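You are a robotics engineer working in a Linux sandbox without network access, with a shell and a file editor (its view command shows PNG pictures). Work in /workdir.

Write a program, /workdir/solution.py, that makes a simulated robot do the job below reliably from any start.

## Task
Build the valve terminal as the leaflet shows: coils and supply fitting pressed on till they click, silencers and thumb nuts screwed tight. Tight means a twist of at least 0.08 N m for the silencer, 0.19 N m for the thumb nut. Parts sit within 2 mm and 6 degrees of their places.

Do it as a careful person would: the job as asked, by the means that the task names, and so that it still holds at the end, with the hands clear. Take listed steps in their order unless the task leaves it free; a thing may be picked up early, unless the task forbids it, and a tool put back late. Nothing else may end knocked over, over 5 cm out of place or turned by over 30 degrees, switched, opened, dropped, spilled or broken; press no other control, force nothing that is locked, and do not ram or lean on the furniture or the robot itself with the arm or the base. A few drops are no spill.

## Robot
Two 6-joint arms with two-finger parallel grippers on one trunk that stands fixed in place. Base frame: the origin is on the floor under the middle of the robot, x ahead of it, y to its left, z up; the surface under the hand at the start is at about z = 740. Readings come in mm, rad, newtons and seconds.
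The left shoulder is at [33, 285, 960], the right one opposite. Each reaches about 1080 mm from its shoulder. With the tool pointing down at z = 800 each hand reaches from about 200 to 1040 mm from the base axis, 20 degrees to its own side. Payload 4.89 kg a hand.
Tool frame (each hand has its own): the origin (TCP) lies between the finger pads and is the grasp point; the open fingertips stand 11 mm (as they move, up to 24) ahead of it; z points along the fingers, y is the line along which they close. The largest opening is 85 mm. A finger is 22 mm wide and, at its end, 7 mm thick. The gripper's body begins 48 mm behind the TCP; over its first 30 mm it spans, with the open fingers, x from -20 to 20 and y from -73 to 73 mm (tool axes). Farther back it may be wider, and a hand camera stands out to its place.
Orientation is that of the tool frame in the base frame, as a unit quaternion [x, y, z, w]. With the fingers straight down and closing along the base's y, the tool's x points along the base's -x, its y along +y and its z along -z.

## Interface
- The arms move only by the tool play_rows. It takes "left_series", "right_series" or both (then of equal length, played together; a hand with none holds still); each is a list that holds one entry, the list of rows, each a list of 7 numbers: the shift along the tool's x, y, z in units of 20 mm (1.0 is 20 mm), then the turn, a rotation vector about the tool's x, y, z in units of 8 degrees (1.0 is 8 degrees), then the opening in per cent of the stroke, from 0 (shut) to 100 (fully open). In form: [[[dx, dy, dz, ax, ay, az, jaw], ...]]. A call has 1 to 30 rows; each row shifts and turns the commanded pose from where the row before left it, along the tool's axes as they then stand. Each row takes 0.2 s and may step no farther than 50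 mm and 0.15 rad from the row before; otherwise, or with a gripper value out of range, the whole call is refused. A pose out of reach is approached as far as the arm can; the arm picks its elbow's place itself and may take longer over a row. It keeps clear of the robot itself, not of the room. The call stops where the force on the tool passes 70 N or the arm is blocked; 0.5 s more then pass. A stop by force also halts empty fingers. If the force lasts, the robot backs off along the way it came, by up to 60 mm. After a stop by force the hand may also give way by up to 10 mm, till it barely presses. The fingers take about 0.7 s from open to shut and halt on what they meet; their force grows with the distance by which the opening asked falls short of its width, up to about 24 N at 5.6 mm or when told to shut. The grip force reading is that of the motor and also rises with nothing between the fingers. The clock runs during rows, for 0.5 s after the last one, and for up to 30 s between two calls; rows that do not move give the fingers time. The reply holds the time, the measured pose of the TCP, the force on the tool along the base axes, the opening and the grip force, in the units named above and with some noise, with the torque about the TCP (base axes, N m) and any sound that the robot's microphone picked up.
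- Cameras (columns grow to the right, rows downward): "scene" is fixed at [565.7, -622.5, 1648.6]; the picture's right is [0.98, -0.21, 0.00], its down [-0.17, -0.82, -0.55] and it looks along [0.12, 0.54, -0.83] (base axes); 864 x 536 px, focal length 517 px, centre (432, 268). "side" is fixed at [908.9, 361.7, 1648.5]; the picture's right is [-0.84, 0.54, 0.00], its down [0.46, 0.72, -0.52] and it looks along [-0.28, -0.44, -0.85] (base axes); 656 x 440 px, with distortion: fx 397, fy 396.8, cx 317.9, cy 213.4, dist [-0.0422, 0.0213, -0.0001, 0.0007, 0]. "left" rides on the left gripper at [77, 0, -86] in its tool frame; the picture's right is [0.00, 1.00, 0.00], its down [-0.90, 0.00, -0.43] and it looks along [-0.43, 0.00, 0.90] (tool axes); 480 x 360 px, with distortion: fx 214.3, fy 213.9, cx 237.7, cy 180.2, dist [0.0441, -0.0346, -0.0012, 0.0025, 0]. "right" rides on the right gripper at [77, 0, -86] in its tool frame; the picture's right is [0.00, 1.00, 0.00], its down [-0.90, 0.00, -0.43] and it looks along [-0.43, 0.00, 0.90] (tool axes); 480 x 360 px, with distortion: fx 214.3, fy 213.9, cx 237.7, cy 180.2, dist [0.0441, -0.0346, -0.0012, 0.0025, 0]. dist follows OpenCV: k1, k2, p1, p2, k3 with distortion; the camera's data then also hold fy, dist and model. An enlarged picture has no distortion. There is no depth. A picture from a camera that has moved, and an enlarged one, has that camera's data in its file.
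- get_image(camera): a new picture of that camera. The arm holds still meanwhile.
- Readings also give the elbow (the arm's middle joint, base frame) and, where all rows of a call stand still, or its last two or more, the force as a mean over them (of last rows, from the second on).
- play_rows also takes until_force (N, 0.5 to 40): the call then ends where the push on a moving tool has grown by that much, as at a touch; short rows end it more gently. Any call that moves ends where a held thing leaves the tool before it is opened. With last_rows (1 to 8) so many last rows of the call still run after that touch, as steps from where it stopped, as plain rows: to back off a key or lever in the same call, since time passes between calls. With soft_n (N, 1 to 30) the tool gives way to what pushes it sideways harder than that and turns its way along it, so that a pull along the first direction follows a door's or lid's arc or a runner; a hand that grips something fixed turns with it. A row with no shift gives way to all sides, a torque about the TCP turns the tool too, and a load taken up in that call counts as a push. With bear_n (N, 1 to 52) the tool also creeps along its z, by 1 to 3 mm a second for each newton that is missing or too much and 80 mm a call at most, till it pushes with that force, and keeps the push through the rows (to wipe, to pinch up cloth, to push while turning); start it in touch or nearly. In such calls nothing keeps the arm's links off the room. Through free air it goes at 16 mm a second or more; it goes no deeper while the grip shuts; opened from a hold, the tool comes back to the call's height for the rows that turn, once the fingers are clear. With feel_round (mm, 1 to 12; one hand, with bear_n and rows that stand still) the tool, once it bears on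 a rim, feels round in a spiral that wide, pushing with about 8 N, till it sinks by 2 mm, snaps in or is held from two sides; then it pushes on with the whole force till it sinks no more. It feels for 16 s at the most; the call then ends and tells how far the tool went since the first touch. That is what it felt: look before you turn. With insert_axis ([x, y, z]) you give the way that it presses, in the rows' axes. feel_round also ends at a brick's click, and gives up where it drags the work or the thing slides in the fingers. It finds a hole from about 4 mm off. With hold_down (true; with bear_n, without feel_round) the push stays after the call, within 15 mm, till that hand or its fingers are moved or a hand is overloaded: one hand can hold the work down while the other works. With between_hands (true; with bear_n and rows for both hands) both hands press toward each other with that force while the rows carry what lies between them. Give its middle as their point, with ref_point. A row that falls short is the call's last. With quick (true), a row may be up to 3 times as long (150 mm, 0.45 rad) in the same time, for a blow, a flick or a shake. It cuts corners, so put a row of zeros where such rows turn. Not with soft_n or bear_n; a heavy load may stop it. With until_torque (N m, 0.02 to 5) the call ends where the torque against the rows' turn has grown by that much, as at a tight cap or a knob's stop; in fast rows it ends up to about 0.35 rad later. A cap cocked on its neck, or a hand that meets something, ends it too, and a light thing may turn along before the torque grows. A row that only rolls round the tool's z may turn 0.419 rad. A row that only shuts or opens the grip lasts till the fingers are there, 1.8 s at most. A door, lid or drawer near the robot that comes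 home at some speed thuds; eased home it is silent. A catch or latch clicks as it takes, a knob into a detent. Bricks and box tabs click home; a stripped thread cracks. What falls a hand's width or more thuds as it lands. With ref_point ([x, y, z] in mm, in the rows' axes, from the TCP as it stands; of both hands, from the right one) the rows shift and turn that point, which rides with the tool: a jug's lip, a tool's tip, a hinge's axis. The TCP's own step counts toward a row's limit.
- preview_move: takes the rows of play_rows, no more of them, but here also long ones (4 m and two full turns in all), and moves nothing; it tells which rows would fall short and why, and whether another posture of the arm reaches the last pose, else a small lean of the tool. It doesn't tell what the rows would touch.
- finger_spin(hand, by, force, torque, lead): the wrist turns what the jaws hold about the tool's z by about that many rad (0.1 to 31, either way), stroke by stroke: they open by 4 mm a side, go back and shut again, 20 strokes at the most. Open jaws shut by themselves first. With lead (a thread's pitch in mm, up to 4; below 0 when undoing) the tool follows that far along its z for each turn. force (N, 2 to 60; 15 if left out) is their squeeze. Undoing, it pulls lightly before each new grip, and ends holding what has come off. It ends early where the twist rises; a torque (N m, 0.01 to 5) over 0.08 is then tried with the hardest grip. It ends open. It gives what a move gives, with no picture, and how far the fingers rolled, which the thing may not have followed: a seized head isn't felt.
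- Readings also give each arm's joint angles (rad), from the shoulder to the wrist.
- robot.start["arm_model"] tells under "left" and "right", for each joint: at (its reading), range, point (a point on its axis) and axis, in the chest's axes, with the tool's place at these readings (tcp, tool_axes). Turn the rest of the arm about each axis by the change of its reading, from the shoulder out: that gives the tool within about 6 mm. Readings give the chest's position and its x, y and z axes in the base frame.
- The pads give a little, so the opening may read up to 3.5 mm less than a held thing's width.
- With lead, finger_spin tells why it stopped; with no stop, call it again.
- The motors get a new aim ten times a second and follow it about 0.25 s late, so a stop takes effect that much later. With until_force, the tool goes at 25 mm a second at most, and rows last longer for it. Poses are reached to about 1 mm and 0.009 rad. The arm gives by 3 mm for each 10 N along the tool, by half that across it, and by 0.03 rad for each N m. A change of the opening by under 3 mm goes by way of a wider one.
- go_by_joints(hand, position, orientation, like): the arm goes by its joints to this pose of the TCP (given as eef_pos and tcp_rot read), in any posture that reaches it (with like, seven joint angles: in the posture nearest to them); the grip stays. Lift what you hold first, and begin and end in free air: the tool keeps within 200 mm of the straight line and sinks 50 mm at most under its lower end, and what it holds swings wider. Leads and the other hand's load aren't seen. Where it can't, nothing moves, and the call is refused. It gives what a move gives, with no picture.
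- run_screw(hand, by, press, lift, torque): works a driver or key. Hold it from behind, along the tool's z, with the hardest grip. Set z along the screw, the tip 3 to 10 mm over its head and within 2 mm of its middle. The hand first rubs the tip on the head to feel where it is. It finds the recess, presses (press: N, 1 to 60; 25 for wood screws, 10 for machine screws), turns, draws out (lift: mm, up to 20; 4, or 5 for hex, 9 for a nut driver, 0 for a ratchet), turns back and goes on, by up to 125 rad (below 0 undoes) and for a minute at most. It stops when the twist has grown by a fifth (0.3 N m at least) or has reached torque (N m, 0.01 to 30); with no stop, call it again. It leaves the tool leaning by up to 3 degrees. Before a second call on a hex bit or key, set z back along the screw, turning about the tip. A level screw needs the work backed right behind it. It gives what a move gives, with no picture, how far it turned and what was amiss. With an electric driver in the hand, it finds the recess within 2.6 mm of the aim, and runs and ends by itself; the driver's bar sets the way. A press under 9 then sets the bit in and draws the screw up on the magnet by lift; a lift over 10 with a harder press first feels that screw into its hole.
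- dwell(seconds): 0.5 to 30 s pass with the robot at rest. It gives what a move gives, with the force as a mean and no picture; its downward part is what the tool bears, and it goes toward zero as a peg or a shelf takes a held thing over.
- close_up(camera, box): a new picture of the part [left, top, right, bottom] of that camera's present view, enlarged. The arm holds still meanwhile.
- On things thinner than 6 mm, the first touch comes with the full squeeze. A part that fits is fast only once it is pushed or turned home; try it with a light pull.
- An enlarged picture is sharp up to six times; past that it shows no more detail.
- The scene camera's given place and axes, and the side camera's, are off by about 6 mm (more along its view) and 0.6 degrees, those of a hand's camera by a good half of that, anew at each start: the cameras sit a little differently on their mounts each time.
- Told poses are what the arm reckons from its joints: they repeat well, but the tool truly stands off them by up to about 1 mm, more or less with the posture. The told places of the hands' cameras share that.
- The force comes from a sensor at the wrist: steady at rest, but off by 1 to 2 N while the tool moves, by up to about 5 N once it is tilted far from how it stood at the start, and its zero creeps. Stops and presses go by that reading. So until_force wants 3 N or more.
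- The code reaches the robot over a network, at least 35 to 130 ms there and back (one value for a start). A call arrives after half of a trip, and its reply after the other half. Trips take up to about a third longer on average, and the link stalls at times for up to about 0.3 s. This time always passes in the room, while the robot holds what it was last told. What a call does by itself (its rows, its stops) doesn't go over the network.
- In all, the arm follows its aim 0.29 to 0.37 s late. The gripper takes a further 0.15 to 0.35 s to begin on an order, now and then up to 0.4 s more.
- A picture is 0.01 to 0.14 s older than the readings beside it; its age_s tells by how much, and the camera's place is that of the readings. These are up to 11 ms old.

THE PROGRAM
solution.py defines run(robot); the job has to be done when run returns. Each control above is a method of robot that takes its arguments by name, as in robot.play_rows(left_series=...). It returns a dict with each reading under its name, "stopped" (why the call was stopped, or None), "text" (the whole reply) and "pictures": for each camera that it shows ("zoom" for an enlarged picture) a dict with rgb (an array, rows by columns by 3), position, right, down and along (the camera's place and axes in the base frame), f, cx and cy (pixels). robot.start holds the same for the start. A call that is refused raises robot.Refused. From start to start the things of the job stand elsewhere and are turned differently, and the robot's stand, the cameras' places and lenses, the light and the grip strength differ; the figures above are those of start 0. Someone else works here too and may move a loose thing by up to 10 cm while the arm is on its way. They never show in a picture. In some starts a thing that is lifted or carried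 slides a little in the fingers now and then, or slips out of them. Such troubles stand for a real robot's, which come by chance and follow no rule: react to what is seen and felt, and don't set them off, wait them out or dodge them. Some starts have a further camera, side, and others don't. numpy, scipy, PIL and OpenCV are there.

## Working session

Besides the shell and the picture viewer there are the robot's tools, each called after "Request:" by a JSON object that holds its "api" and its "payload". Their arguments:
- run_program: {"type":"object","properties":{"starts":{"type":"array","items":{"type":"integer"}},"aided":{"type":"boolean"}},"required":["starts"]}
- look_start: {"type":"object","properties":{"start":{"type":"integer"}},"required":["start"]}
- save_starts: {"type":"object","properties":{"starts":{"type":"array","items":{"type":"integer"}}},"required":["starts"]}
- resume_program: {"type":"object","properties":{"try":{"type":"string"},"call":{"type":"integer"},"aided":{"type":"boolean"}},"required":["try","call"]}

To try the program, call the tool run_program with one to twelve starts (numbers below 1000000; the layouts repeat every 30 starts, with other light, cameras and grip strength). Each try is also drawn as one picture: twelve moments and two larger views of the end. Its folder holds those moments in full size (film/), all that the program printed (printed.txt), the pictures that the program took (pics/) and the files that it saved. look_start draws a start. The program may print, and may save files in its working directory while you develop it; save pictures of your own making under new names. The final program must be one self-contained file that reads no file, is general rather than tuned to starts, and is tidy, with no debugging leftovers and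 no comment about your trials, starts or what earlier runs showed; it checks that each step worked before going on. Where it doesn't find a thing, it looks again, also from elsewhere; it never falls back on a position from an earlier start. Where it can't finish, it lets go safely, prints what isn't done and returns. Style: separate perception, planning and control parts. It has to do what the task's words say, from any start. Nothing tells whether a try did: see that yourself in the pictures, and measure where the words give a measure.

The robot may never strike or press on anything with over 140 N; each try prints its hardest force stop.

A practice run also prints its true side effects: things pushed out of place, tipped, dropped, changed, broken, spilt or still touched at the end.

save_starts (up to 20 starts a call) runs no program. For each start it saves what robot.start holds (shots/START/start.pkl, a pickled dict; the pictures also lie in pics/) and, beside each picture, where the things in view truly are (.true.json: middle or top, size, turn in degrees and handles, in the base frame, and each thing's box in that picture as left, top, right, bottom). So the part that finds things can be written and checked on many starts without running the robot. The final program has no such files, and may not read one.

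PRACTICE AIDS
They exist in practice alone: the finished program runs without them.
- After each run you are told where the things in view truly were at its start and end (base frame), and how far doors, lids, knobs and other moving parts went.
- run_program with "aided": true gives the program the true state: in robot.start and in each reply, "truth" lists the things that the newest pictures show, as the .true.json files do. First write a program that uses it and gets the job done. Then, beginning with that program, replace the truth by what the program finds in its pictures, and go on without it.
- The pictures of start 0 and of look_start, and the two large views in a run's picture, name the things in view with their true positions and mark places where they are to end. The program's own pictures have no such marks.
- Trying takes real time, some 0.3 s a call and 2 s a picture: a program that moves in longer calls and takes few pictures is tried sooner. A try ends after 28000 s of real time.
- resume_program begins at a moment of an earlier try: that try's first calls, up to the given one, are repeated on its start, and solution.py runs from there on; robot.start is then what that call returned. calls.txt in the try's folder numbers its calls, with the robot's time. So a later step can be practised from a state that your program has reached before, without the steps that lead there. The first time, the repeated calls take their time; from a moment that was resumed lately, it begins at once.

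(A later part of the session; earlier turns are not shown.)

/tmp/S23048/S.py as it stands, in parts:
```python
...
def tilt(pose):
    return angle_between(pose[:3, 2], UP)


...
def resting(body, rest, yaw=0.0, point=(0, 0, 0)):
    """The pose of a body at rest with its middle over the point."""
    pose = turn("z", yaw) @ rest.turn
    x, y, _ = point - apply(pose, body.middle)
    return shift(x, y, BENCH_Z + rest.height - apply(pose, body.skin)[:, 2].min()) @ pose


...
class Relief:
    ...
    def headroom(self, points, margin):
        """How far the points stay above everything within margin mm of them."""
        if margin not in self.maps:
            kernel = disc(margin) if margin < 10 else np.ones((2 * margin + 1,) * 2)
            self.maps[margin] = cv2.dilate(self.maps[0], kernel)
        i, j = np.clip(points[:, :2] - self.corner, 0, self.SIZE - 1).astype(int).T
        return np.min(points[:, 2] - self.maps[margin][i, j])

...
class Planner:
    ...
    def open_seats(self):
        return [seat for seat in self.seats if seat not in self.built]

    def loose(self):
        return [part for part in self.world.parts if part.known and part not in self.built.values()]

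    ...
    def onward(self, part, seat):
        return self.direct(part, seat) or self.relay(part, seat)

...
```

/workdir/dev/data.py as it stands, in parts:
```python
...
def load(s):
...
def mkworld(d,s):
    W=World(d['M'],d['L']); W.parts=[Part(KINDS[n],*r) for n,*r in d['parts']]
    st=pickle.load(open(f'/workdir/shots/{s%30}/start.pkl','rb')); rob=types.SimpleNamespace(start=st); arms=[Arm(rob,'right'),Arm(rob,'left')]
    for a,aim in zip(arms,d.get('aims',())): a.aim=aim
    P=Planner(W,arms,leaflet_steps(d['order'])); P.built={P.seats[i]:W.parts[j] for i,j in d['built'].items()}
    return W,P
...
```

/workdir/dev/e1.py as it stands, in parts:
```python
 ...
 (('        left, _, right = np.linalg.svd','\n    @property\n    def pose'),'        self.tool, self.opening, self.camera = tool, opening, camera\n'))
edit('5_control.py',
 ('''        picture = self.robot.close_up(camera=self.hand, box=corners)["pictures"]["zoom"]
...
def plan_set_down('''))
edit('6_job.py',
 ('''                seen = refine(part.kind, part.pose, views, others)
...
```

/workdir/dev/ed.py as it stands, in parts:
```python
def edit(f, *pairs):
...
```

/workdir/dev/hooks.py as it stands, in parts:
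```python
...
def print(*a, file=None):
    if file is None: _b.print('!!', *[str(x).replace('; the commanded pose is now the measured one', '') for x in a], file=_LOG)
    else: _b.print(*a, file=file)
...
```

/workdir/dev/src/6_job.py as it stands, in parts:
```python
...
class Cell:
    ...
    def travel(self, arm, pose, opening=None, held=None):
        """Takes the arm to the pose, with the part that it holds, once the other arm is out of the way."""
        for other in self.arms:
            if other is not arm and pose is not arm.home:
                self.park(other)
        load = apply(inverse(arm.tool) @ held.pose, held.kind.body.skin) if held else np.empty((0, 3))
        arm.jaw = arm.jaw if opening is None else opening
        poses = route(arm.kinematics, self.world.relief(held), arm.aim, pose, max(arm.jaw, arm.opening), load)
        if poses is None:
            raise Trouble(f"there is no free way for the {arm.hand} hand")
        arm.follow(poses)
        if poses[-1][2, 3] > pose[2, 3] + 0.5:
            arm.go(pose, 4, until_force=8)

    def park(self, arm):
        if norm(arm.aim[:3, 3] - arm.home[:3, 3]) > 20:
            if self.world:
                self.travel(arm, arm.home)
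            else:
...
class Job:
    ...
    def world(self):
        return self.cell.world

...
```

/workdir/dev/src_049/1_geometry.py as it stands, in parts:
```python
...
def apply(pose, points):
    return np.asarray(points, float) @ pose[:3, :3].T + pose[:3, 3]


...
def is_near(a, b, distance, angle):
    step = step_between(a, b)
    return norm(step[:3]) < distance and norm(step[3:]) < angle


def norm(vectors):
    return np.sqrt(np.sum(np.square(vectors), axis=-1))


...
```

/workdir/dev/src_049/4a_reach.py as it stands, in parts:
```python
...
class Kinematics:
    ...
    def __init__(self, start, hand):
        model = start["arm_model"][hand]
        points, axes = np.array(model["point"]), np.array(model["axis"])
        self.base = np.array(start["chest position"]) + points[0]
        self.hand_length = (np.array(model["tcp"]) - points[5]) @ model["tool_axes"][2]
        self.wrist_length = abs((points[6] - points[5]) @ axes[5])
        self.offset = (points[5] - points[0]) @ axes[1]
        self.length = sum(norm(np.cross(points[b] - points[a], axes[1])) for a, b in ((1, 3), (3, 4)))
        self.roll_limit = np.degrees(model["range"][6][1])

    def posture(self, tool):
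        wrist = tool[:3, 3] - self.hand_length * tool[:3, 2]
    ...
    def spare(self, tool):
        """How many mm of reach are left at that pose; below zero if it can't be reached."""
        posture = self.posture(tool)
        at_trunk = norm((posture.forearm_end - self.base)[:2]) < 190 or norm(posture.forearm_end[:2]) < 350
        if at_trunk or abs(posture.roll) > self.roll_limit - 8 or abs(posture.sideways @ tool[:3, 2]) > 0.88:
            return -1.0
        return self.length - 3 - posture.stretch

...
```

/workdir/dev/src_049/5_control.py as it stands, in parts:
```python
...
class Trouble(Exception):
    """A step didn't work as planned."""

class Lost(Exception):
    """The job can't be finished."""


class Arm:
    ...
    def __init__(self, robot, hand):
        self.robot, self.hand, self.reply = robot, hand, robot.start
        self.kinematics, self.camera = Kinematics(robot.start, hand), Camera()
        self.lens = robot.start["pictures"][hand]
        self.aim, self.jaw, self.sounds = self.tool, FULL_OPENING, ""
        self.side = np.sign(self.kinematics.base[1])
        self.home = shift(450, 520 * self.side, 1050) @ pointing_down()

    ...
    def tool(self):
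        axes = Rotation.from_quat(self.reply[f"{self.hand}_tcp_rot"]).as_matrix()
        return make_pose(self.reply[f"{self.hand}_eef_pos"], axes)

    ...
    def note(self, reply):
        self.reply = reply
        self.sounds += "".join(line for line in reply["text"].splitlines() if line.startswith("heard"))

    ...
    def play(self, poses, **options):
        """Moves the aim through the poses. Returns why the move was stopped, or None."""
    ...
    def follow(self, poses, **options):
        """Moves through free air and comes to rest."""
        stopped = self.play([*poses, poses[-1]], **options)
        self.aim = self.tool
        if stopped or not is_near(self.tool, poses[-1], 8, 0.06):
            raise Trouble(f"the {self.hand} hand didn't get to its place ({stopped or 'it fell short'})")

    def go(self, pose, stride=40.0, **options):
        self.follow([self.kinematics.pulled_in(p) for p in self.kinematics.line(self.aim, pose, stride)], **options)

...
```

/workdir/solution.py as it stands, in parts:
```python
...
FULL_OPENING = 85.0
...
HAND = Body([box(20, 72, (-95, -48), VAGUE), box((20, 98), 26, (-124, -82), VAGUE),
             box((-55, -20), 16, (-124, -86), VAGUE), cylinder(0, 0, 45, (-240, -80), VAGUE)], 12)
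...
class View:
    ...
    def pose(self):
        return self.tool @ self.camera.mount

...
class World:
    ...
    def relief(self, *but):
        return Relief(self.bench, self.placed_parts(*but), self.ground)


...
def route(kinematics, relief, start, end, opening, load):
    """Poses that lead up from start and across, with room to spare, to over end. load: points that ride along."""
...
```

```bash
cd /workdir/dev; export OMP_NUM_THREADS=1 OPENBLAS_NUM_THREADS=1; cat > e.py <<'E'
from ed import edit
edit('4a_reach.py',
('''        self.roll_limit = np.degrees(model["range"][6][1])
''','''        self.roll_limit = np.degrees(model["range"][6][1])
        self.barred = []    # poses of the tool at which the arm has been in its own way
'''),
('''        if at_trunk or abs(posture.roll) > self.roll_limit - 8 or abs(posture.sideways @ tool[:3, 2]) > 0.88:
            return -1.0
''','''        toward_forearm = -np.sign(self.offset) * posture.sideways @ tool[:3, 2]
        if (at_trunk or abs(posture.roll) > self.roll_limit - 8 or not -0.88 < toward_forearm < 0.77 or
                any(is_near(tool, pose, 90, 0.25) for pose in self.barred)):
            return -1.0
'''))
edit('5_control.py',
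('''class Lost(Exception):''','''class Cramped(Trouble):
    """A move would have brought the arm too near to the robot itself."""


class Lost(Exception):'''),
('''        self.aim, self.jaw, self.sounds = self.tool, FULL_OPENING, ""
''','''        self.aim, self.jaw, self.sounds, self.cramped = self.tool, FULL_OPENING, "", False
'''),
('''        self.reply = reply
''','''        self.reply, self.cramped = reply, self.cramped or "robot's body" in reply["text"]
'''),
('''        stopped = self.play([*poses, poses[-1]], **options)
        self.aim = self.tool
        if stopped or not is_near(self.tool, poses[-1], 8, 0.06):
            raise Trouble(f"the {self.hand} hand didn't get to its place ({stopped or 'it fell short'})")
''','''        self.cramped = False
        stopped = self.play([*poses, poses[-1]], **options)
        self.aim = self.tool
        if stopped or not is_near(self.tool, poses[-1], 8, 0.06):
            trouble = Cramped if self.cramped else Trouble
            raise trouble(f"the {self.hand} hand didn't get to its place ({stopped or 'it fell short'})")

    def retrace(self, poses):
        """Goes back to the first of the poses, from as far along them as it got, and shuns that place from now on."""
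        self.kinematics.barred.append(self.tool)
        hand = apply(self.tool, HAND.corners)
        self.follow(poses[np.argmin([norm(apply(pose, HAND.corners) - hand).max() for pose in poses])::-1])
'''))
edit('6_job.py',
('''        poses = route(arm.kinematics, self.world.relief(held), arm.aim, pose, max(arm.jaw, arm.opening), load)
''','''        start = arm.aim
        poses = route(arm.kinematics, self.world.relief(held), start, pose, max(arm.jaw, arm.opening), load)
'''),
('''        arm.follow(poses)
        if poses[-1][2, 3] > pose[2, 3] + 0.5:
            arm.go(pose, 4, until_force=8)
''','''        try:
            arm.follow(poses)
            if poses[-1][2, 3] > pose[2, 3] + 0.5:
                arm.go(pose, 4, until_force=8)
        except Cramped:
            arm.retrace([start, *poses])
            raise
'''))
E
python e.py; cd ..; grep -n "def is_near" -A4 dev/src/1_geometry.py; dev/mk.sh 049_start255/state288.pkl 11; sed -i 's/toward_forearm < 0.77/toward_forearm < 0.88/' solution.py; grep -n "toward_forearm <" solution.py; head -50 dev/tmc4.py
```

```text
70:def is_near(a, b, distance, angle):
71-    step = step_between(a, b)
72-    return norm(step[:3]) < distance and norm(step[3:]) < angle
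73-
74-
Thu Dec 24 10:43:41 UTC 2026
1238:        if (at_trunk or abs(posture.roll) > self.roll_limit - 8 or not -0.88 < toward_forearm < 0.88 or
from data import *
import time
V,W,P=surv('044_start241',38)[:3]; arms=P.arms
part=W.parts[3]; part.known=True; R=W.relief(part); k=part.kind; g=np.random.default_rng(1); C=Counter(); p0=part.pose; t=time.time()
for n in range(int(sys.argv[1])):
    while n:
        pt=apply(W.manifold,(g.uniform(-34,46),g.uniform(85,157)*g.choice([1,1,-1]),0))
        pose=raised(resting(k.body,k.rests[0],g.random()*360,pt),W.manifold[2,3]+6.3-BENCH_Z)
        if R.headroom(apply(pose,k.body.skin),0)>-.3: break
    part.pose=pose if n else p0
    r='direct' if reachable_grasps(part,R,arms) else 'rough' if reachable_grasps(part,R,arms,True) else 'drag' if plan_drag(part,W,arms) else 'NONE'
    C[r]+=1
    if r in('NONE',) or not n: print(n,r,apply(inverse(W.manifold),part.middle).round(),round(heading(part.pose[:3,0])),flush=True)
print(C,time.time()-t)
```

```bash
cd /workdir/dev; export OMP_NUM_THREADS=1 OPENBLAS_NUM_THREADS=1; cat > tmc5.py <<'E'
from data import *
import time
d=pickle.load(open('/workdir/runs/049_start255/state288.pkl','rb')); W,P=mkworld(d,255)
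g=np.random.default_rng(3); C=Counter(); t0=time.time()
for seat in (P.open_seats()[0],P.open_seats()[1],P.open_seats()[-1]):
  part=[p for p in P.loose() if p.kind is seat.kind][0]; k=part.kind; p0=part.pose
  for n in range(14):
    R=W.relief(part)
    while True:
        pt=apply(W.bench,(g.uniform(-190,170),g.uniform(-330,380),0))
        rest=[r for r in k.rests if 45<tilt(r.turn)<135]; rest=rest[g.integers(len(rest))] if rest else k.rests[0]
        pose=resting(k.body,rest,g.random()*360,pt)
        if R.headroom(apply(pose,k.body.skin),3)>-.3: break
    part.pose=pose; hist=[]; P.stops=[]
    for i in range(4):
        t=P.onward(part,seat)
        if not t: hist.append('NONE'); break
        hist.append('final' if t.final else f'relay{tilt(t.target):.0f}')
        if t.final: break
        part.pose=t.target
    C[k.name,' '.join(hist)]+=1; print(k.name,pt.round(),hist,round(time.time()-t0),flush=True)
  part.pose=p0
print(C)
E
(timeout 900 python -u tmc5.py > mc5.txt 2>&1 &)
```

```text
(no output)
```

Request:
{"api": "resume_program", "payload": {"try": "049_start255", "call": 288}}

```text
start 255: the program ran to its end; ended at 806 s after 47 calls; force stops 0; side effects: none; picture: runs/051_start255/film.png
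truly, at the start (base frame, mm): seal plate middle [750.0, 283.0, 742.0], turned -96.0 degrees; blue valve middle [809.0, 116.0, 760.0], turned 58.0 degrees; seal plate middle [669.0, 225.0, 752.0], turned -93.0 degrees; red valve middle [620.0, 41.0, 760.0], turned -97.0 degrees; seal plate middle [654.0, 179.0, 753.0], turned -87.0 degrees; gold valve middle [951.0, 230.0, 760.0], turned -71.0 degrees; seal plate middle [624.0, 121.0, 751.0], turned -84.0 degrees; blue valve middle [783.0, 201.0, 760.0], turned -81.0 degrees; clamp bar middle [600.0, -103.0, 743.0], turned -86.0 degrees; solenoid coil middle [875.0, -66.0, 754.0], turned 173.0 degrees; solenoid coil middle [880.0, -375.0, 754.0], turned -7.0 degrees; solenoid coil middle [697.0, -203.0, 754.0], turned 143.0 degrees; solenoid coil middle [905.0, -456.0, 754.0], turned -100.0 degrees; silencer middle [905.0, -111.0, 761.0], turned -132.0 degrees; thumb nut middle [671.0, -68.0, 747.0], turned 27.0 degrees; silencer middle [883.0, -151.0, 761.0], turned -44.0 degrees
truly, at the end (base frame, mm): seal plate middle [772.0, -87.0, 766.0], turned -90.0 degrees; blue valve middle [786.0, -48.0, 789.0], turned -90.0 degrees; seal plate middle [772.0, -124.0, 766.0], turned -90.0 degrees; red valve middle [787.0, -86.0, 789.0], turned -90.0 degrees; seal plate middle [772.0, -48.0, 766.0], turned -90.0 degrees; gold valve middle [787.0, -124.0, 789.0], turned -90.0 degrees; seal plate middle [772.0, -162.0, 766.0], turned -90.0 degrees; blue valve middle [787.0, -162.0, 789.0], turned -90.0 degrees; clamp bar middle [600.0, -103.0, 743.0], turned -86.0 degrees; solenoid coil middle [875.0, -66.0, 754.0], turned 173.0 degrees; solenoid coil middle [880.0, -375.0, 754.0], turned -7.0 degrees; solenoid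 coil middle [697.0, -203.0, 754.0], turned 143.0 degrees; solenoid coil middle [905.0, -456.0, 754.0], turned -100.0 degrees; silencer middle [800.0, -242.0, 785.0], turned -144.0 degrees; thumb nut middle [671.0, -68.0, 747.0], turned 27.0 degrees; silencer middle [800.0, 32.0, 785.0], turned -26.0 degrees
```

```bash
cd /workdir; cut -c1-230 runs/051_start255/log.txt; cat dev/mc5.txt
```

```text
   #1 711s l 24  [768.3 203.6 821.9] F [ 2.5 -1.1  0.4] Tz 0.22 w 85.1 
   #2 712s l 4 {'until_force': 8} [768.3 203.4 821.6] F [ 2.4 -0.2 -0.3] Tz 0.14 w 85.1 stops so far: 1 / stopped in row 2: the arm was blocked (arm near the robot's body); the commanded pose is now the measured one
   #3 718s l 25  [ 774.4 -122.6  861. ] F [-0.2 -0.2  0.1] Tz -0.02 w 85.1 stops so far: 1
!! Trouble: the left hand didn't get to its place (stopped in row 2 (left hand): the arm was blocked (arm near the robot's body))
   #4 720s l 5 {'until_force': 25} [ 774.2 -122.5  901.1] F [ 0.4 -0.3  0.3] Tz -0.04 w 85.1 stops so far: 1
   #5 723s l 11  [ 789.4 -140.1  937.7] F [-0.2 -0.2 -0.2] Tz -0.01 w 85.1 stops so far: 1
   #7 728s l 22  [ 776.  -110.8  925.8] F [ 0.8 -0.2  0.3] Tz -0.04 w 85.1 stops so far: 1
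review d1 [ 774. -123.] 2 1s
== call 8 built 10 sim 728s real 21s cpu 2s
   #9 734s l 12  [767.4 203.9 811. ] F [ 0.8 -0.9  0.5] Tz 0.02 w 85.1 stops so far: 1
look d2 blue valve[782. 207. 749.]t90s0.79 moved [ 0.4 -0.3 -0.   0.   0.   0.2] True
pick blue valve left relay to [765. 136. 740.] tilt 0 w 79 85.0 lean 30 cost 25 
   #11 736s l 4  [768.3 203.6 805.7] F [ 0.8 -0.1  1.1] Tz -0.01 w 85.1 stops so far: 1
   #12 738s l 7 {'until_force': 8} [768.2 204.  783.1] F [ 0.6 -0.2  0.3] Tz -0.01 w 85.1 stops so far: 1
   #13 739s l 2  [767.9 203.8 782.1] F [1.3 0.2 0.7] Tz 0.02 w 85.1 stops so far: 1
   #14 742s l 10 {'until_force': 5} [768.  204.3 757.4] F [1.2 0.1 0.6] Tz 0.01 w 85.1 stops so far: 1
   #15 744s l 1  [767.9 204.3 757.5] F [0.5 0.  1. ] Tz 0.0 w 79.6 stops so far: 1
   #16 746s l 4 {'until_force': 25} [767.8 204.7 786.8] F [ 0.7 -0.7 -1.3] Tz -0.02 w 79.6 stops so far: 1
   #17 750s l 18  [774.4 140.3 834.2] F [ 1.1  0.  -3.3] Tz -0.15 w 79.6 stops so far: 1
   #18 754s l 14 {'until_force': 8} [775.  140.9 784.8] F [ 1.3  0.  -3.1] Tz -0.17 w 79.6 stops so far: 1
hold d3 [-0.   0.   0.   0.   0.  -0.5] True 0.63
   #20 755s l 2  [773.5 141.2 785.8] F [ 0.5 -0.5 -3.7] Tz -0.12 w 79.6 stops so far: 1
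   #21 758s l 17 {'until_force': 4} [774.5 141.5 769.9] F [ 0.4 -0.4 -1. ] Tz -0.1 w 79.6 stops so far: 1 / stopped in row 14: FORCE
   #22 760s l 1  [774.5 141.5 769.9] F [ 0.5  0.  -2.3] Tz -0.08 w 85.1 stops so far: 1
   #23 761s l 5  [774.6 141.4 819.7] F [ 0.9 -0.6 -3.2] Tz -0.19 w 85.1 stops so far: 1
== call 23 built 10 sim 761s real 51s cpu 5s
   #24 766s l 17  [ 451.8  523.  1048.6] F [ 0.8  0.  -0.5] Tz -0.05 w 85.1 stops so far: 1
   #25 771s r 22  [768.  135.7 837.3] F [-0.3 -0.2  0.2] Tz -0.02 w 45.3 stops so far: 1
look d4 blue valve[779. 130. 760.]t0s0.85 moved [ 0.1 -0.1  0.7 -0.1  0.2  0.5] True
pick blue valve right final w 20 34.0 lean 0 cost 9 
   #27 773s r 4  [769.6 134.9 819.3] F [-0.3 -0.3  0.3] Tz -0.03 w 34.5 stops so far: 1
   #28 775s r 4 {'until_force': 8} [770.1 134.7 808.1] F [-0.1  0.2  0.3] Tz -0.02 w 34.5 stops so far: 1
   #29 776s r 2  [768.7 135.4 807.2] F [-0.3  0.   0.3] Tz -0.02 w 34.5 stops so far: 1
   #30 777s r 2  [770.1 134.8 807.4] F [-0.2 -0.1  0.2] Tz -0.03 w 34.5 stops so far: 1
   #31 778s r 2  [768.4 135.6 807.1] F [-0.1  0.3  0.2] Tz -0.03 w 34.5 stops so far: 1
   #32 781s r 10 {'until_force': 5} [769.1 135.7 782.5] F [-0.1 -0.2  0.6] Tz -0.01 w 34.5 stops so far: 1
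   #33 782s r 1  [769.1 135.7 782.5] F [-0.3 -0.5  0.6] Tz -0.02 w 20.0 stops so far: 1
   #34 784s r 4 {'until_force': 25} [769.  135.8 812.5] F [-0.1  0.  -1. ] Tz -0.04 w 20.0 stops so far: 1
   #35 787s r 13  [ 776.1 -162.6  873. ] F [-0.5  0.4 -0.8] Tz -0.03 w 20.0 stops so far: 1
   #36 790s r 13 {'until_force': 8} [ 775.  -162.2  826.6] F [-0.2  0.3 -0.4] Tz -0.02 w 20.0 stops so far: 1
hold d5 [-0.5  0.1  0.  -0.1  0.2  0.1] True 0.83
base d6 [ 0.3  0.5  0.2 -0.  -0.1 -0.1] 0.75
   #39 793s r 3  [ 773.6 -161.6  818.7] F [-0.2  0.  -0.6] Tz -0.03 w 20.0 stops so far: 1
   #40 794s r 2  [ 775.  -162.1  819.3] F [-0.3 -0.1 -0.5] Tz -0.03 w 20.0 stops so far: 1
   #41 796s r 9 {'until_force': 4} [ 774.6 -162.1  811.4] F [-0.8  0.1  0.8] Tz -0.02 w 20.0 stops so far: 1 / stopped in row 7: FORCE
in blue valve True [ 0.1 -0.3  0.2] calls 3
   #42 797s r 1  [ 774.6 -162.1  811.4] F [-0.3  0.2  0.6] Tz -0.01 w 24.4 stops so far: 1
   #43 799s r 5  [ 774.9 -162.   861.3] F [-0.4  0.1  0.2] Tz -0.03 w 24.4 stops so far: 1
base d7 [ 0.2  0.2  0.2 -0.  -0.  -0.1] 0.74
confirm d8 blue valve [ 0.2 -0.1 -0.   0.   0.   0. ] 0.88
== call 45 built 11 sim 799s real 92s cpu 7s
!! Giving up dev stop
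== call 45 built 11 sim 799s real 92s cpu 7s
   #46 802s r 5 {'until_force': 25} [ 774.8 -161.7  901.3] F [-0.1  0.2  0. ] Tz -0.04 w 24.4 stops so far: 1
   #47 806s r 16  [ 450.4 -521.2 1048. ] F [-0.2  0.3  0.3] Tz -0.03 w 24.4 stops so far: 1
!! Not done: coil, coil, coil, coil, clamp bar, thumb nut, thumb nut.
blue valve [ 613. -267.  740.] ['relay0', 'final'] 1
blue valve [847. 244. 740.] ['relay90', 'relay0', 'final'] 4
blue valve [ 933. -223.  740.] ['relay0', 'final'] 4
blue valve [819. 226. 740.] ['relay90', 'final'] 6
blue valve [827. 147. 740.] ['relay90', 'relay0', 'final'] 7
blue valve [786. 219. 740.] ['final'] 7
blue valve [800. 254. 740.] ['relay90', 'relay0', 'final'] 9
blue valve [ 761. -346.  740.] ['final'] 9
blue valve [718. 210. 740.] ['relay0', 'final'] 10
blue valve [778. 219. 740.] ['final'] 10
blue valve [849. 237. 740.] ['relay0', 'final'] 11
blue valve [874. 147. 740.] ['relay0', 'final'] 11
blue valve [ 918. -262.  740.] ['relay90', 'final'] 12
blue valve [ 920. -346.  740.] ['relay90', 'relay0', 'final'] 14
coil [ 794. -312.  740.] ['relay0', 'final'] 15
coil [ 776. -429.  740.] ['relay0', 'final'] 15
coil [731. 166. 740.] ['relay0', 'final'] 16
coil [864. -69. 740.] ['relay90', 'relay0', 'final'] 17
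coil [741. 184. 740.] ['relay0', 'final'] 18
coil [ 583. -194.  740.] ['relay0', 'final'] 19
coil [865. -94. 740.] ['relay90', 'relay0', 'final'] 20
coil [610. 180. 740.] ['relay0', 'final'] 21
coil [640. -90. 740.] ['relay90', 'relay0', 'final'] 23
coil [ 842. -426.  740.] ['relay90', 'relay0', 'final'] 25
coil [ 902. -284.  740.] ['relay90', 'relay0', 'final'] 27
coil [630.   8. 740.] ['relay90', 'relay0', 'final'] 29
coil [731.  71. 740.] ['relay90', 'relay0', 'final'] 31
coil [888. 267. 740.] ['relay0', 'final'] 32
thumb nut [ 878. -286.  740.] ['relay90', 'relay0', 'final'] 34
thumb nut [749. 138. 740.] ['relay90', 'relay0', 'final'] 36
thumb nut [910. -81. 740.] ['relay90', 'relay0', 'final'] 37
thumb nut [ 784. -300.  740.] ['relay90', 'relay0', 'final'] 38
thumb nut [915. 210. 740.] ['relay90', 'relay0', 'final'] 40
thumb nut [880.  95. 740.] ['relay90', 'relay0', 'final'] 42
thumb nut [818. 117. 740.] ['relay90', 'relay0', 'final'] 44
thumb nut [ 920. -199.  740.] ['relay0', 'final'] 45
thumb nut [808. 137. 740.] ['relay0', 'final'] 46
thumb nut [ 883. -140.  740.] ['relay90', 'relay0', 'final'] 48
thumb nut [662.  27. 740.] ['relay90', 'relay0', 'final'] 50
thumb nut [845. -15. 740.] ['relay90', 'relay0', 'final'] 51
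thumb nut [ 627. -263.  740.] ['relay0', 'final'] 52
thumb nut [ 845. -225.  740.] ['relay90', 'relay0', 'final'] 54
Counter({('thumb nut', 'relay90 relay0 final'): 11, ('coil', 'relay0 final'): 7, ('coil', 'relay90 relay0 final'): 7, ('blue valve', 'relay0 final'): 5, ('blue valve', 'relay90 relay0 final'): 4, ('blue valve', 'final'): 3, ('thumb nut', 'relay0 final'): 3, ('blue valve', 'relay90 final'): 2})
```

```bash
cd /workdir; cat dev/src/1_geometry.py dev/src/2a_body.py dev/src/2b_models.py
```

```text
"""Builds the valve terminal with two arms and their hand cameras.

The file has six parts:
  GEOMETRY    poses as 4 x 4 matrices, in mm
  SHAPES      the parts, the bench and the gripper as boxes and cylinders
  PERCEPTION  finds those shapes in pictures by their edges and colours
  PLANNING    reach, clearance, grasps, regrasps and viewpoints
  CONTROL     moves of one arm, guarded by force
  JOB         the steps of the leaflet, each with its check
"""
import copy
import itertools
import re
from collections import Counter, namedtuple
from dataclasses import dataclass, field
from functools import cached_property, lru_cache, partial

import cv2
import numpy as np
from scipy.optimize import least_squares
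from scipy.spatial.transform import Rotation

# ======================================================================
# GEOMETRY
# ======================================================================

UP = np.array([0.0, 0.0, 1.0])


def shift(x=0.0, y=0.0, z=0.0):
    pose = np.eye(4)
    pose[:3, 3] = x, y, z
    return pose


def turn(axis, degrees):
    i, j = {"x": (1, 2), "y": (2, 0), "z": (0, 1)}[axis]
    c, s = np.cos(np.radians(degrees)), np.sin(np.radians(degrees))
    pose = np.eye(4)
    pose[i, i], pose[i, j], pose[j, i], pose[j, j] = c, -s, s, c
    return pose


def make_pose(position, axes):
    pose = np.eye(4)
    pose[:3, :3], pose[:3, 3] = axes, position
    return pose


def inverse(pose):
    return make_pose(-pose[:3, :3].T @ pose[:3, 3], pose[:3, :3].T)


def apply(pose, points):
    return np.asarray(points, float) @ pose[:3, :3].T + pose[:3, 3]


def moved(pose, step):
    """The pose shifted by step[:3] and turned about its own origin by the rotation vector step[3:]."""
    step = np.asarray(step, float)
    return make_pose(pose[:3, 3] + step[:3], cv2.Rodrigues(step[3:].copy())[0] @ pose[:3, :3])


def step_between(start, end):
    """The step for which moved(start, step) is end."""
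    rotation = Rotation.from_matrix(end[:3, :3] @ start[:3, :3].T)
    return np.concatenate([end[:3, 3] - start[:3, 3], rotation.as_rotvec()])


def is_near(a, b, distance, angle):
    step = step_between(a, b)
    return norm(step[:3]) < distance and norm(step[3:]) < angle


def norm(vectors):
    return np.sqrt(np.sum(np.square(vectors), axis=-1))


def unit(vectors):
    return vectors / np.maximum(norm(vectors), 1e-12)[..., None]


def angle_between(a, b):
    return np.degrees(np.arccos(np.clip(unit(a) @ unit(b), -1, 1)))


def heading(vector):
    return np.degrees(np.arctan2(vector[1], vector[0]))


def tilt(pose):
    return angle_between(pose[:3, 2], UP)


def raised(pose, height):
    return shift(0, 0, height) @ pose


def swing(a, b, pivot=(0, 0, 0)):
    """The shortest turn about the pivot that takes direction a to direction b."""
    rotation = np.radians(angle_between(a, b)) * unit(np.cross(a, b))
    return moved(shift(*pivot), [0, 0, 0, *rotation]) @ inverse(shift(*pivot))


def wrapped(degrees):
    return (degrees + 180) % 360 - 180


def grid(*ranges):
    return np.stack(np.meshgrid(*ranges, indexing="ij"), -1).reshape(-1, len(ranges)).astype(float)


def pointing_down(yaw=0.0, pitch=0.0):
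    """A tool that points down, with its camera facing along yaw, and is tipped that way by pitch."""
    return turn("z", yaw) @ turn("y", 180 - pitch)


# ======================================================================
# SHAPES
# ======================================================================

# A SHADED solid may look just like the bench. A VAGUE one hides things and takes up room,
# but its edges aren't looked for.
METAL, WHITE, BLACK, DIM, GREEN, BLUE, RED, GOLD, CREAM, SHADED, BACKGROUND, VAGUE = range(12)

Solid = namedtuple("Solid", "low high round paint")
Outline = namedtuple("Outline", "points sideways behind ahead")
Placed = namedtuple("Placed", "body pose")


def box(x, y, z, paint):
    """A box from a range along each axis; a single number r stands for (-r, r)."""
    low, high = zip(*[r if isinstance(r, tuple) else (-r, r) for r in (x, y, z)])
    return Solid(low, high, False, paint)


def cylinder(x, y, radius, z, paint):
    return Solid((x - radius, y - radius, z[0]), (x + radius, y + radius, z[1]), True, paint)


def on_top(z, layer=1):
    """The z range of a flat mark on a face at that height."""
    return z - 0.2, z + 0.01 * layer


def bevelled(solid, bevel):
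    """Three boxes whose joint outline is that of the box with bevelled edges."""
    insets = bevel * (1 - np.eye(3))
    return [Solid(solid.low + inset, solid.high - inset, False, solid.paint) for inset in insets]


def spaced(start, end, spacing):
    count = max(1, round(abs(end - start) / spacing))
    return start + (end - start) * (np.arange(count) + 0.5) / count


class Body:
    """A rigid thing made of boxes and of cylinders along its z. Its edges are looked for at points spacing mm
    apart, but at no more than per_edge points each."""

    def __init__(self, solids, spacing=2.0, per_edge=60):
        self.solids, self.spacing, self.per_edge = solids, spacing, per_edge
        self.low = np.array([s.low for s in solids], float)
        self.high = np.array([s.high for s in solids], float)
        self.round = np.array([s.round for s in solids])
        self.paint = np.array([s.paint for s in solids])
        self.middles, self.halves = (self.low + self.high) / 2, (self.high - self.low) / 2
        self.corners = grid(*zip(self.low.min(0), self.high.max(0)))
        self.middle = self.corners.mean(0)
        self.radius = norm(self.corners[0] - self.middle)

    @cached_property
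    def edges(self):
        """Points on all edges and rims, with the direction of the edge at each."""
        points, directions = [], []
        for low, high, middle, half, is_round in zip(self.low, self.high, self.middles, self.halves, self.round):
            levels = [high[2]] if half[2] < 0.15 else [low[2], high[2]]
            if is_round:
                angles = spaced(0, 2 * np.pi, min(self.spacing / half[0], 0.4))
                for z in levels:
                    points.append(np.c_[middle[:2] + half[0] * np.c_[np.cos(angles), np.sin(angles)], z + 0 * angles])
                    directions.append(np.c_[-np.sin(angles), np.cos(angles), 0 * angles])
                continue
            for axis in np.flatnonzero(half > 0.6):
                ranges = [(low[0], high[0]), (low[1], high[1]), levels]
                ranges[axis] = spaced(low[axis], high[axis], max(self.spacing, 2 * half[axis] / self.per_edge))
                points.append(grid(*ranges))
                directions.append(np.tile(np.eye(3)[axis], (len(points[-1]), 1)))
        return np.concatenate(points), np.concatenate(directions)

    @cached_property
    def skin(self):
        """Points all over the surface, for clearance checks."""
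        points = []
        for low, high, middle, half, is_round in zip(self.low, self.high, self.middles, self.halves, self.round):
            if half[2] < 0.15:
                continue
            ranges = [np.linspace(a, b, 2 + int((b - a) / max(4, self.spacing))) for a, b in zip(low, high)]
            if is_round:
                angle, z = grid(spaced(0, 2 * np.pi, min(max(3, self.spacing) / half[0], 0.8)), ranges[2]).T
                points.append(np.c_[middle[:2] + half[0] * np.c_[np.cos(angle), np.sin(angle)], z])
            else:
                block = grid(*ranges)
                points.append(block[(np.abs(block - middle) > half - 1e-6).any(1)])
        points = np.concatenate(points)
        return points[np.unique(np.round(points / 0.7), axis=0, return_index=True)[1]]

    def distance(self, points):
        """How far each point lies outside the body; below zero inside."""
        offset = np.abs(points[:, None] - self.middles)
        beyond = offset - self.halves
        beyond[:, self.round, 0] = norm(offset[:, self.round, :2]) - self.halves[self.round, 0]
        beyond[:, self.round, 1] = -np.inf
        return (norm(np.maximum(beyond, 0)) + np.minimum(beyond.max(2), 0)).min(1)

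    def cast(self, eye, rays, shrink=0.0):
        """For each ray from the eye: the distance to the first solid, its paint and the face that is hit."""
        slopes = 1 / np.where(np.abs(rays) < 1e-9, 1e-9, rays)
        centre = (self.middles - eye).T[:, None] * slopes.T[:, :, None]
        span = (self.halves - shrink).T[:, None] * np.abs(slopes).T[:, :, None]
        if self.round.any():
            axes, flat = self.middles[self.round, :2] - eye[:2], rays[:, :2]
            length = np.maximum(np.sum(flat ** 2, 1), 1e-12)[:, None]
            nearest = flat @ axes.T / length
            square = nearest ** 2 - (np.sum(axes ** 2, 1) - (self.halves[self.round, 0] - shrink) ** 2) / length
            centre[0][:, self.round], span[0][:, self.round] = nearest, np.sign(square) * np.sqrt(np.abs(square))
        entries = centre - span
        depth = entries.max(0)
        depth[(depth > (centre + span).min(0)) | (depth < 0)] = np.inf
        rows, first = np.arange(len(rays)), depth.argmin(1)
        depth = depth[rows, first]
        return depth, np.where(np.isfinite(depth), self.paint[first], BACKGROUND), entries[:, rows, first].argmax(0)

    def flanks(self, eye):
        """Points on the lines along which the cylinders turn away from the eye."""
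        points = [np.empty((0, 3))]
        for middle, half in zip(self.middles[self.round], self.halves[self.round]):
            toward = eye[:2] - middle[:2]
            if half[2] > 0.6 and norm(toward) > 1.5 * half[0]:
                angles = np.arctan2(toward[1], toward[0]) + np.arccos(half[0] / norm(toward)) * np.array([-1, 1])
                steep = max(0.2, norm(toward) / norm(eye - middle))
                heights = middle[2] + spaced(-half[2], half[2], min(self.spacing, 2) / steep)
                angle, z = grid(angles, heights).T
                points.append(np.c_[middle[:2] + half[0] * np.c_[np.cos(angle), np.sin(angle)], z])
        return np.concatenate(points)

    def outline(self, eye):
        """The edge points that show from the eye, with the paint on either side of them."""
        flanks = self.flanks(eye)
        points = np.concatenate([self.edges[0], flanks])
        directions = np.concatenate([self.edges[1], np.tile(UP, (len(flanks), 1))])
        seen = self.cast(eye, unit(points - eye), 0.04)[0] > norm(points - eye) - 0.3
        points = points[seen]
        sideways = unit(np.cross(points - eye, directions[seen]))
        beside = np.concatenate([points - 0.12 * sideways, points + 0.12 * sideways])
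        depth, paint, face = (a.reshape(2, -1) for a in self.cast(eye, unit(beside - eye)))
        stepped = (face[0] != face[1]) | (np.abs(np.diff(np.minimum(depth, 1e6), axis=0)[0]) > 4)
        shows = (paint[0] != paint[1]) | (stepped & ~np.isin(paint[0], (BLACK, DIM, CREAM, SHADED, BACKGROUND)))
        shows &= (paint != VAGUE).all(0)
        return Outline(points[shows], sideways[shows], paint[0, shows], paint[1, shows])


def joined(things):
    """Things that stand square to the first of them, as one body."""
    first, solids = things[0], []
    for body, pose in things:
        offset = apply(inverse(first.pose), pose[:3, 3])
        solids += [solid._replace(low=solid.low + offset, high=solid.high + offset) for solid in body.solids]
    return Placed(Body(solids, first.body.spacing), first.pose)


# The manifold's frame: the origin lies on its bright face, amid the four stations; x points to the rear,
# y toward station 1. Each part's frame: the origin lies in its underside, on its bore or between its holes.

BENCH_Z = 740.0
MANIFOLD_HEIGHT = 24.0
STATIONS = (57, 19, -19, -57)
SUPPLY_PORT = (-16, 137)
EXHAUST_PORTS = ((28, 137), (28, -137))
STUDS = ((-2, 100), (-2, -100))
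POST_TOP, STUD_TOP, PIN_TOP = 34.8, 53.2, 10.0
VALVE_X, STEM_X, STEM_FOOT, STEM_TOP = -0.7, 41.5, 14.0, 41.0


def ring(x, y, outer, inner, z):
    return [cylinder(x, y, outer, on_top(z), METAL), cylinder(x, y, inner, on_top(z, 2), BLACK)]


def pin(x, y, radius, z, paint):
    shoulder = z[1] - 0.45 * radius
    return [cylinder(x, y, radius, (z[0], shoulder), paint), cylinder(x, y, 0.67 * radius, (shoulder, z[1]), paint)]


def manifold_body():
    solids = [box((-33.9, 45.6), 82, (-24, 0), METAL), *ring(*SUPPLY_PORT, 7.55, 5, 6.2)]
    for ends, port, stud in zip(((82, 157), (-157, -82)), EXHAUST_PORTS, STUDS):
        solids += [*bevelled(box((-34, 45.8), ends, (-24, 5.8), BLACK), 1), *ring(*port, 7.55, 5, 6.2),
                   cylinder(*stud, 7, (5.8, POST_TOP), VAGUE), *pin(*stud, 2.95, (POST_TOP, STUD_TOP), METAL)]
    for y in STATIONS:
        solids += [cylinder(x, y, 2.6, on_top(0), BLACK) for x in (-10, 0, 10)]
        solids += [cylinder(x, y, 1.9, (0, 9.5), DIM) for x in (-21, 21)]
        solids.append(box((-44, -33.9), (y - 13, y + 13), (-19, -6), VAGUE))
    return Body(solids, 3)


def valve_body(paint):
    return Body([box(29, 9.85, (0, 30), paint), box((29, 64.9), 9.85, (0, 13.85), paint),
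                 *bevelled(box((-34, -28), 9.4, (0, 28.5), BLACK), 0.7),
                 *pin(STEM_X, 0, 3.92, (13.85, STEM_TOP), METAL),
                 cylinder(19, 0, 3, on_top(30.35), WHITE), box((-25.5, -14.5), 8, on_top(30.3), WHITE)])


MANIFOLD = manifold_body()
PLATE = Body([box(29, 10, (0, 4.95), GREEN), *(cylinder(x, 0, 4.55, on_top(5), DIM) for x in (-10, 0, 10)),
              *(cylinder(x, 0, 2.28, on_top(4.95), DIM) for x in (-21, 21))], 1.5)
COIL = Body([*bevelled(box((-10, 13.8), 9.9, (0, 28), BLACK), 1), *bevelled(box((13, 21.8), 7, (7, 22.8), METAL), 0.4),
             *ring(0, 0, 7.04, 4.2, 28.5)], 1.5)
BAR = Body([box(7.9, 111.9, (0, 5.95), METAL), *(cylinder(0, y, 3.8, on_top(5.95), DIM) for y in (-100, 100))],
           1.5, per_edge=18)
NUT = Body([cylinder(0, 0, 6.5, (0, 4), METAL), cylinder(0, 0, 12.1, (4, 14), METAL),
            cylinder(0, 0, 3.3, on_top(14.1), DIM), cylinder(0, 0, 3.3, (-0.02, 0.1), DIM)], 1.5)
SILENCER = Body([cylinder(0, 0, 4.6, (0, 7.8), BLACK), cylinder(0, 0, 8.2, (7.8, 13), BLACK),
                 cylinder(0, 0, 8, (13, 41), SHADED), cylinder(0, 0, 7.6, (41, 42.1), CREAM),
                 cylinder(0, 0, 6, (42.1, 42.9), CREAM)], 1.5)
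FITTING = Body([cylinder(0, 0, 4.4, (0, 7), METAL), cylinder(0, 0, 6.95, (7, 21.1), METAL),
                cylinder(0, 0, 7.1, (21.1, 26), BLUE), cylinder(0, 0, 2.9, on_top(26), DIM)], 1.5)

# A rest is a way of lying on the bench: a turn, a height above the bench, and after how many degrees about
# the vertical it looks the same (0 for a round thing). A kind's first rest is the way up that it is built in.
# In a slanted rest the part is propped up; without the prop it falls into its first rest.
# A grip closes along an axis in the part's frame; the fingertips reach bite mm below its middle.
# A makeshift grip only serves to get the part out of a tight spot.
# A part counts as found where the share "sure" of its outline shows.
Rest = namedtuple("Rest", "turn height period", defaults=(0.0, 360))
Grip = namedtuple("Grip", "middle axis width bite makeshift", defaults=(False,))
Kind = namedtuple("Kind", "name body paint sure rests grips")

X, Y, Z = np.eye(3)
RACK_HEIGHT = 11.0
UPRIGHT = np.eye(4)
ROUND_RESTS = (Rest(UPRIGHT, 0, 0), Rest(turn("y", 90)), Rest(turn("y", 180), 0, 0))
BOX_RESTS = tuple(Rest(turn("x", roll)) for roll in (0, 90, -90))
FLAT_RESTS = (Rest(UPRIGHT, 0, 180), Rest(UPRIGHT, RACK_HEIGHT, 180))

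SUPPLY_FITTING = Kind("supply fitting", FITTING, BLUE, 0.58, ROUND_RESTS,
                      (Grip((0, 0, 18), Y, 14, 6), Grip((0, 0, 13), Z, 26, 5)))
SILENCERS = Kind("silencer", SILENCER, CREAM, 0.52, ROUND_RESTS,
                 (Grip((0, 0, 30), Y, 16, 7), Grip((0, 0, 17), Y, 16, 6), Grip((0, 0, 21.5), Z, 43, 5)))
SEAL_PLATES = Kind("seal plate", PLATE, GREEN, 0.65,
                   (*FLAT_RESTS, Rest(turn("y", 19)), Rest(turn("x", 42)), Rest(turn("x", 90))),
                   (Grip((0, 0, 2.5), X, 58, 1.7), *(Grip((x, 0, 2.5), Y, 20, 1.7) for x in (0, -12, 12)),
                    *(Grip((x, 5, 2.5), Z, 5, 3) for x in (0, -20, 20)),
                    *(Grip((x, 0, 2.5), Y, 20, 1.7, makeshift=True) for x in (-24, 24))))
VALVES = {paint: Kind(f"{name} valve", valve_body(paint), paint, sure, BOX_RESTS,
                      (*(Grip((x, 0, 24), Y, 20, 6) for x in (4, -10, 16)), Grip((5.7, 0, 29.5), X, 79, 7.5),
                       *(Grip((x, 0, 15), Z, 30, 5) for x in (4, -12))))
          for name, paint, sure in (("blue", BLUE, 0.6), ("red", RED, 0.6), ("gold", GOLD, 0.53))}
COILS = Kind("coil", COIL, BLACK, 0.62, (*BOX_RESTS, *(Rest(turn("y", pitch)) for pitch in (-90, 90, 180))),
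             (Grip((1, 0, 21), Y, 20, 6), Grip((6, 0, 18), X, 32, 5), Grip((2, 0, 14), Z, 28, 5),
              *(Grip((6, -1.5 * side, 16), unit(X + 0.6 * side * Y), 35, 6, makeshift=True) for side in (-1, 1))))
CLAMP_BAR = Kind("clamp bar", BAR, METAL, 0.65,
                 (*FLAT_RESTS, Rest(turn("x", 3.7)), Rest(turn("y", 54)), Rest(turn("y", 90), 0, 180)),
                 (*(Grip((0, y, 3), X, 16, 2.2) for y in (0, -20, 20, -40, 40)),
                  *(Grip((-4, y, 3), Z, 6, 3) for y in (0, -30, 30))))
THUMB_NUTS = Kind("thumb nut", NUT, METAL, 0.58, ROUND_RESTS, (Grip((0, 0, 9), Y, 24.5, 4), Grip((0, 0, 7), Z, 14, 2)))


def resting(body, rest, yaw=0.0, point=(0, 0, 0)):
    """The pose of a body at rest with its middle over the point."""
    pose = turn("z", yaw) @ rest.turn
    x, y, _ = point - apply(pose, body.middle)
    return shift(x, y, BENCH_Z + rest.height - apply(pose, body.skin)[:, 2].min()) @ pose


def variants(kind, pose):
    """The poses in which the part looks just the same."""
    period = kind.rests[0].period
    if period == 0 and 20 < tilt(pose) < 160:
        return [pose @ turn("z", heading(-pose[2, :3]))]
    return [pose @ turn("z", spin) for spin in range(0, 360, period or 15)]


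# What else belongs to the workbench, in the manifold's frame but with z = 0 on the bench.
FRONT_EDGE = -225
WORK_AREA = Body([box((FRONT_EDGE, 330), 470, (-10, 110), VAGUE)])
RACKS = Body([box((-143, -108), (180, 370), (0, RACK_HEIGHT), METAL),
              box((-154, -124), (-346, -190), (0, RACK_HEIGHT), METAL),
              *(box((-153, -113), (y - 12, y + 12), (0, RACK_HEIGHT), METAL) for y in (-70, 70)),
              box((-3, 15), 174, (0, 10), METAL)])
MARKINGS = Body([box((-235, 500), y, (-1, 0), VAGUE) for y in ((-369, -358), (-382, -379), (423, 437))] +
                [box((x - 1, x + 1), (-552, -380), (-1, 0), VAGUE) for x in (-184, 146)] +
                [box((-260, -228), 600, (-1, 0), VAGUE)])
NEXT_STATION = Body([*(cylinder(x, y, 22, (0, 28), VAGUE) for x in (21, 101) for y in (-426, -506)),
                     *(cylinder(x, y, 11, (0, 25), VAGUE) for x in (-139, -59) for y in (-426, -506)),
                     box((-200, 120), (-900, -580), (0, 110), VAGUE)])

# The leaflet's frame: the origin lies amid its lower edge, x runs up the sheet. Two of its panels show
# the valves of stations 1 to 4 in full colour.
LEAFLET_LEAN = turn("y", -60)
LEAFLET = Body([box((0, 305), 213.5, (-2, 0), WHITE),
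                *(box((30, 58), y, on_top(0), BLACK) for y in ((-191, -165), (-106.5, -80)))], 8)
LEAFLET_FOOT = Body([box((x, 195), 213.5, (-1, 1.5 * x), VAGUE) for x in range(0, 31, 6)], 8)
LEAFLET_VALVES = (((138, 149), (135, 140), (132, 131), (129, 122)),
                  ((47.5, -115.3), (47.5, -128.7), (47.5, -142), (47.5, -155.5)))
NEXT_LEAFLET = shift(200, -675) @ LEAFLET_LEAN


def tip_reach(opening):
    """How far the fingertips stand ahead of the TCP; they swing on links 57.5 mm long."""
    return np.sqrt(57.5 ** 2 - (opening / 2 - 5.7) ** 2) - 32.8


def both_sides(x, y, z):
    return [box(x, y, z, BLACK), box(x, (-y[1], -y[0]), z, BLACK)]


@lru_cache(maxsize=64)
def pads(opening):
    """The two pads with their rounded corners."""
    half, tip = opening / 2, tip_reach(opening)
    return Body([solid for a in np.radians([0, 22, 45, 68, 90]) for solid in
                 both_sides(6 + 5 * np.cos(a), (half, half + 6.6), (tip - 37.5, tip - 5 + 5 * np.sin(a)))], 1)


@lru_cache(maxsize=256)
def fingers(opening):
    """Pads, fingers, links and palm in the tool's frame."""
    half, tip = opening / 2, tip_reach(opening)
    return Body([*both_sides(11, (half, half + 7.5), (tip - 37.5, tip)),
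                 *both_sides(8, (half + 7, half + 15), (tip - 42, tip - 6)),
                 *both_sides(18, (half, half + 23), (tip - 58, tip - 38)),
                 *both_sides(15, (half + 22, half + 35), (tip - 58, tip - 43)),
                 *both_sides(20, (half * 0.6, half * 0.7 + 44), (tip - 75, tip - 58)),
                 box(20, 72, (-95, -48), BLACK)])


FULL_OPENING = 85.0

# The rest of the hand: the palm, the camera on its bracket, the socket opposite and the wrist.
HAND = Body([box(20, 72, (-95, -48), VAGUE), box((20, 98), 26, (-124, -82), VAGUE),
             box((-55, -20), 16, (-124, -86), VAGUE), cylinder(0, 0, 45, (-240, -80), VAGUE)], 12)
```

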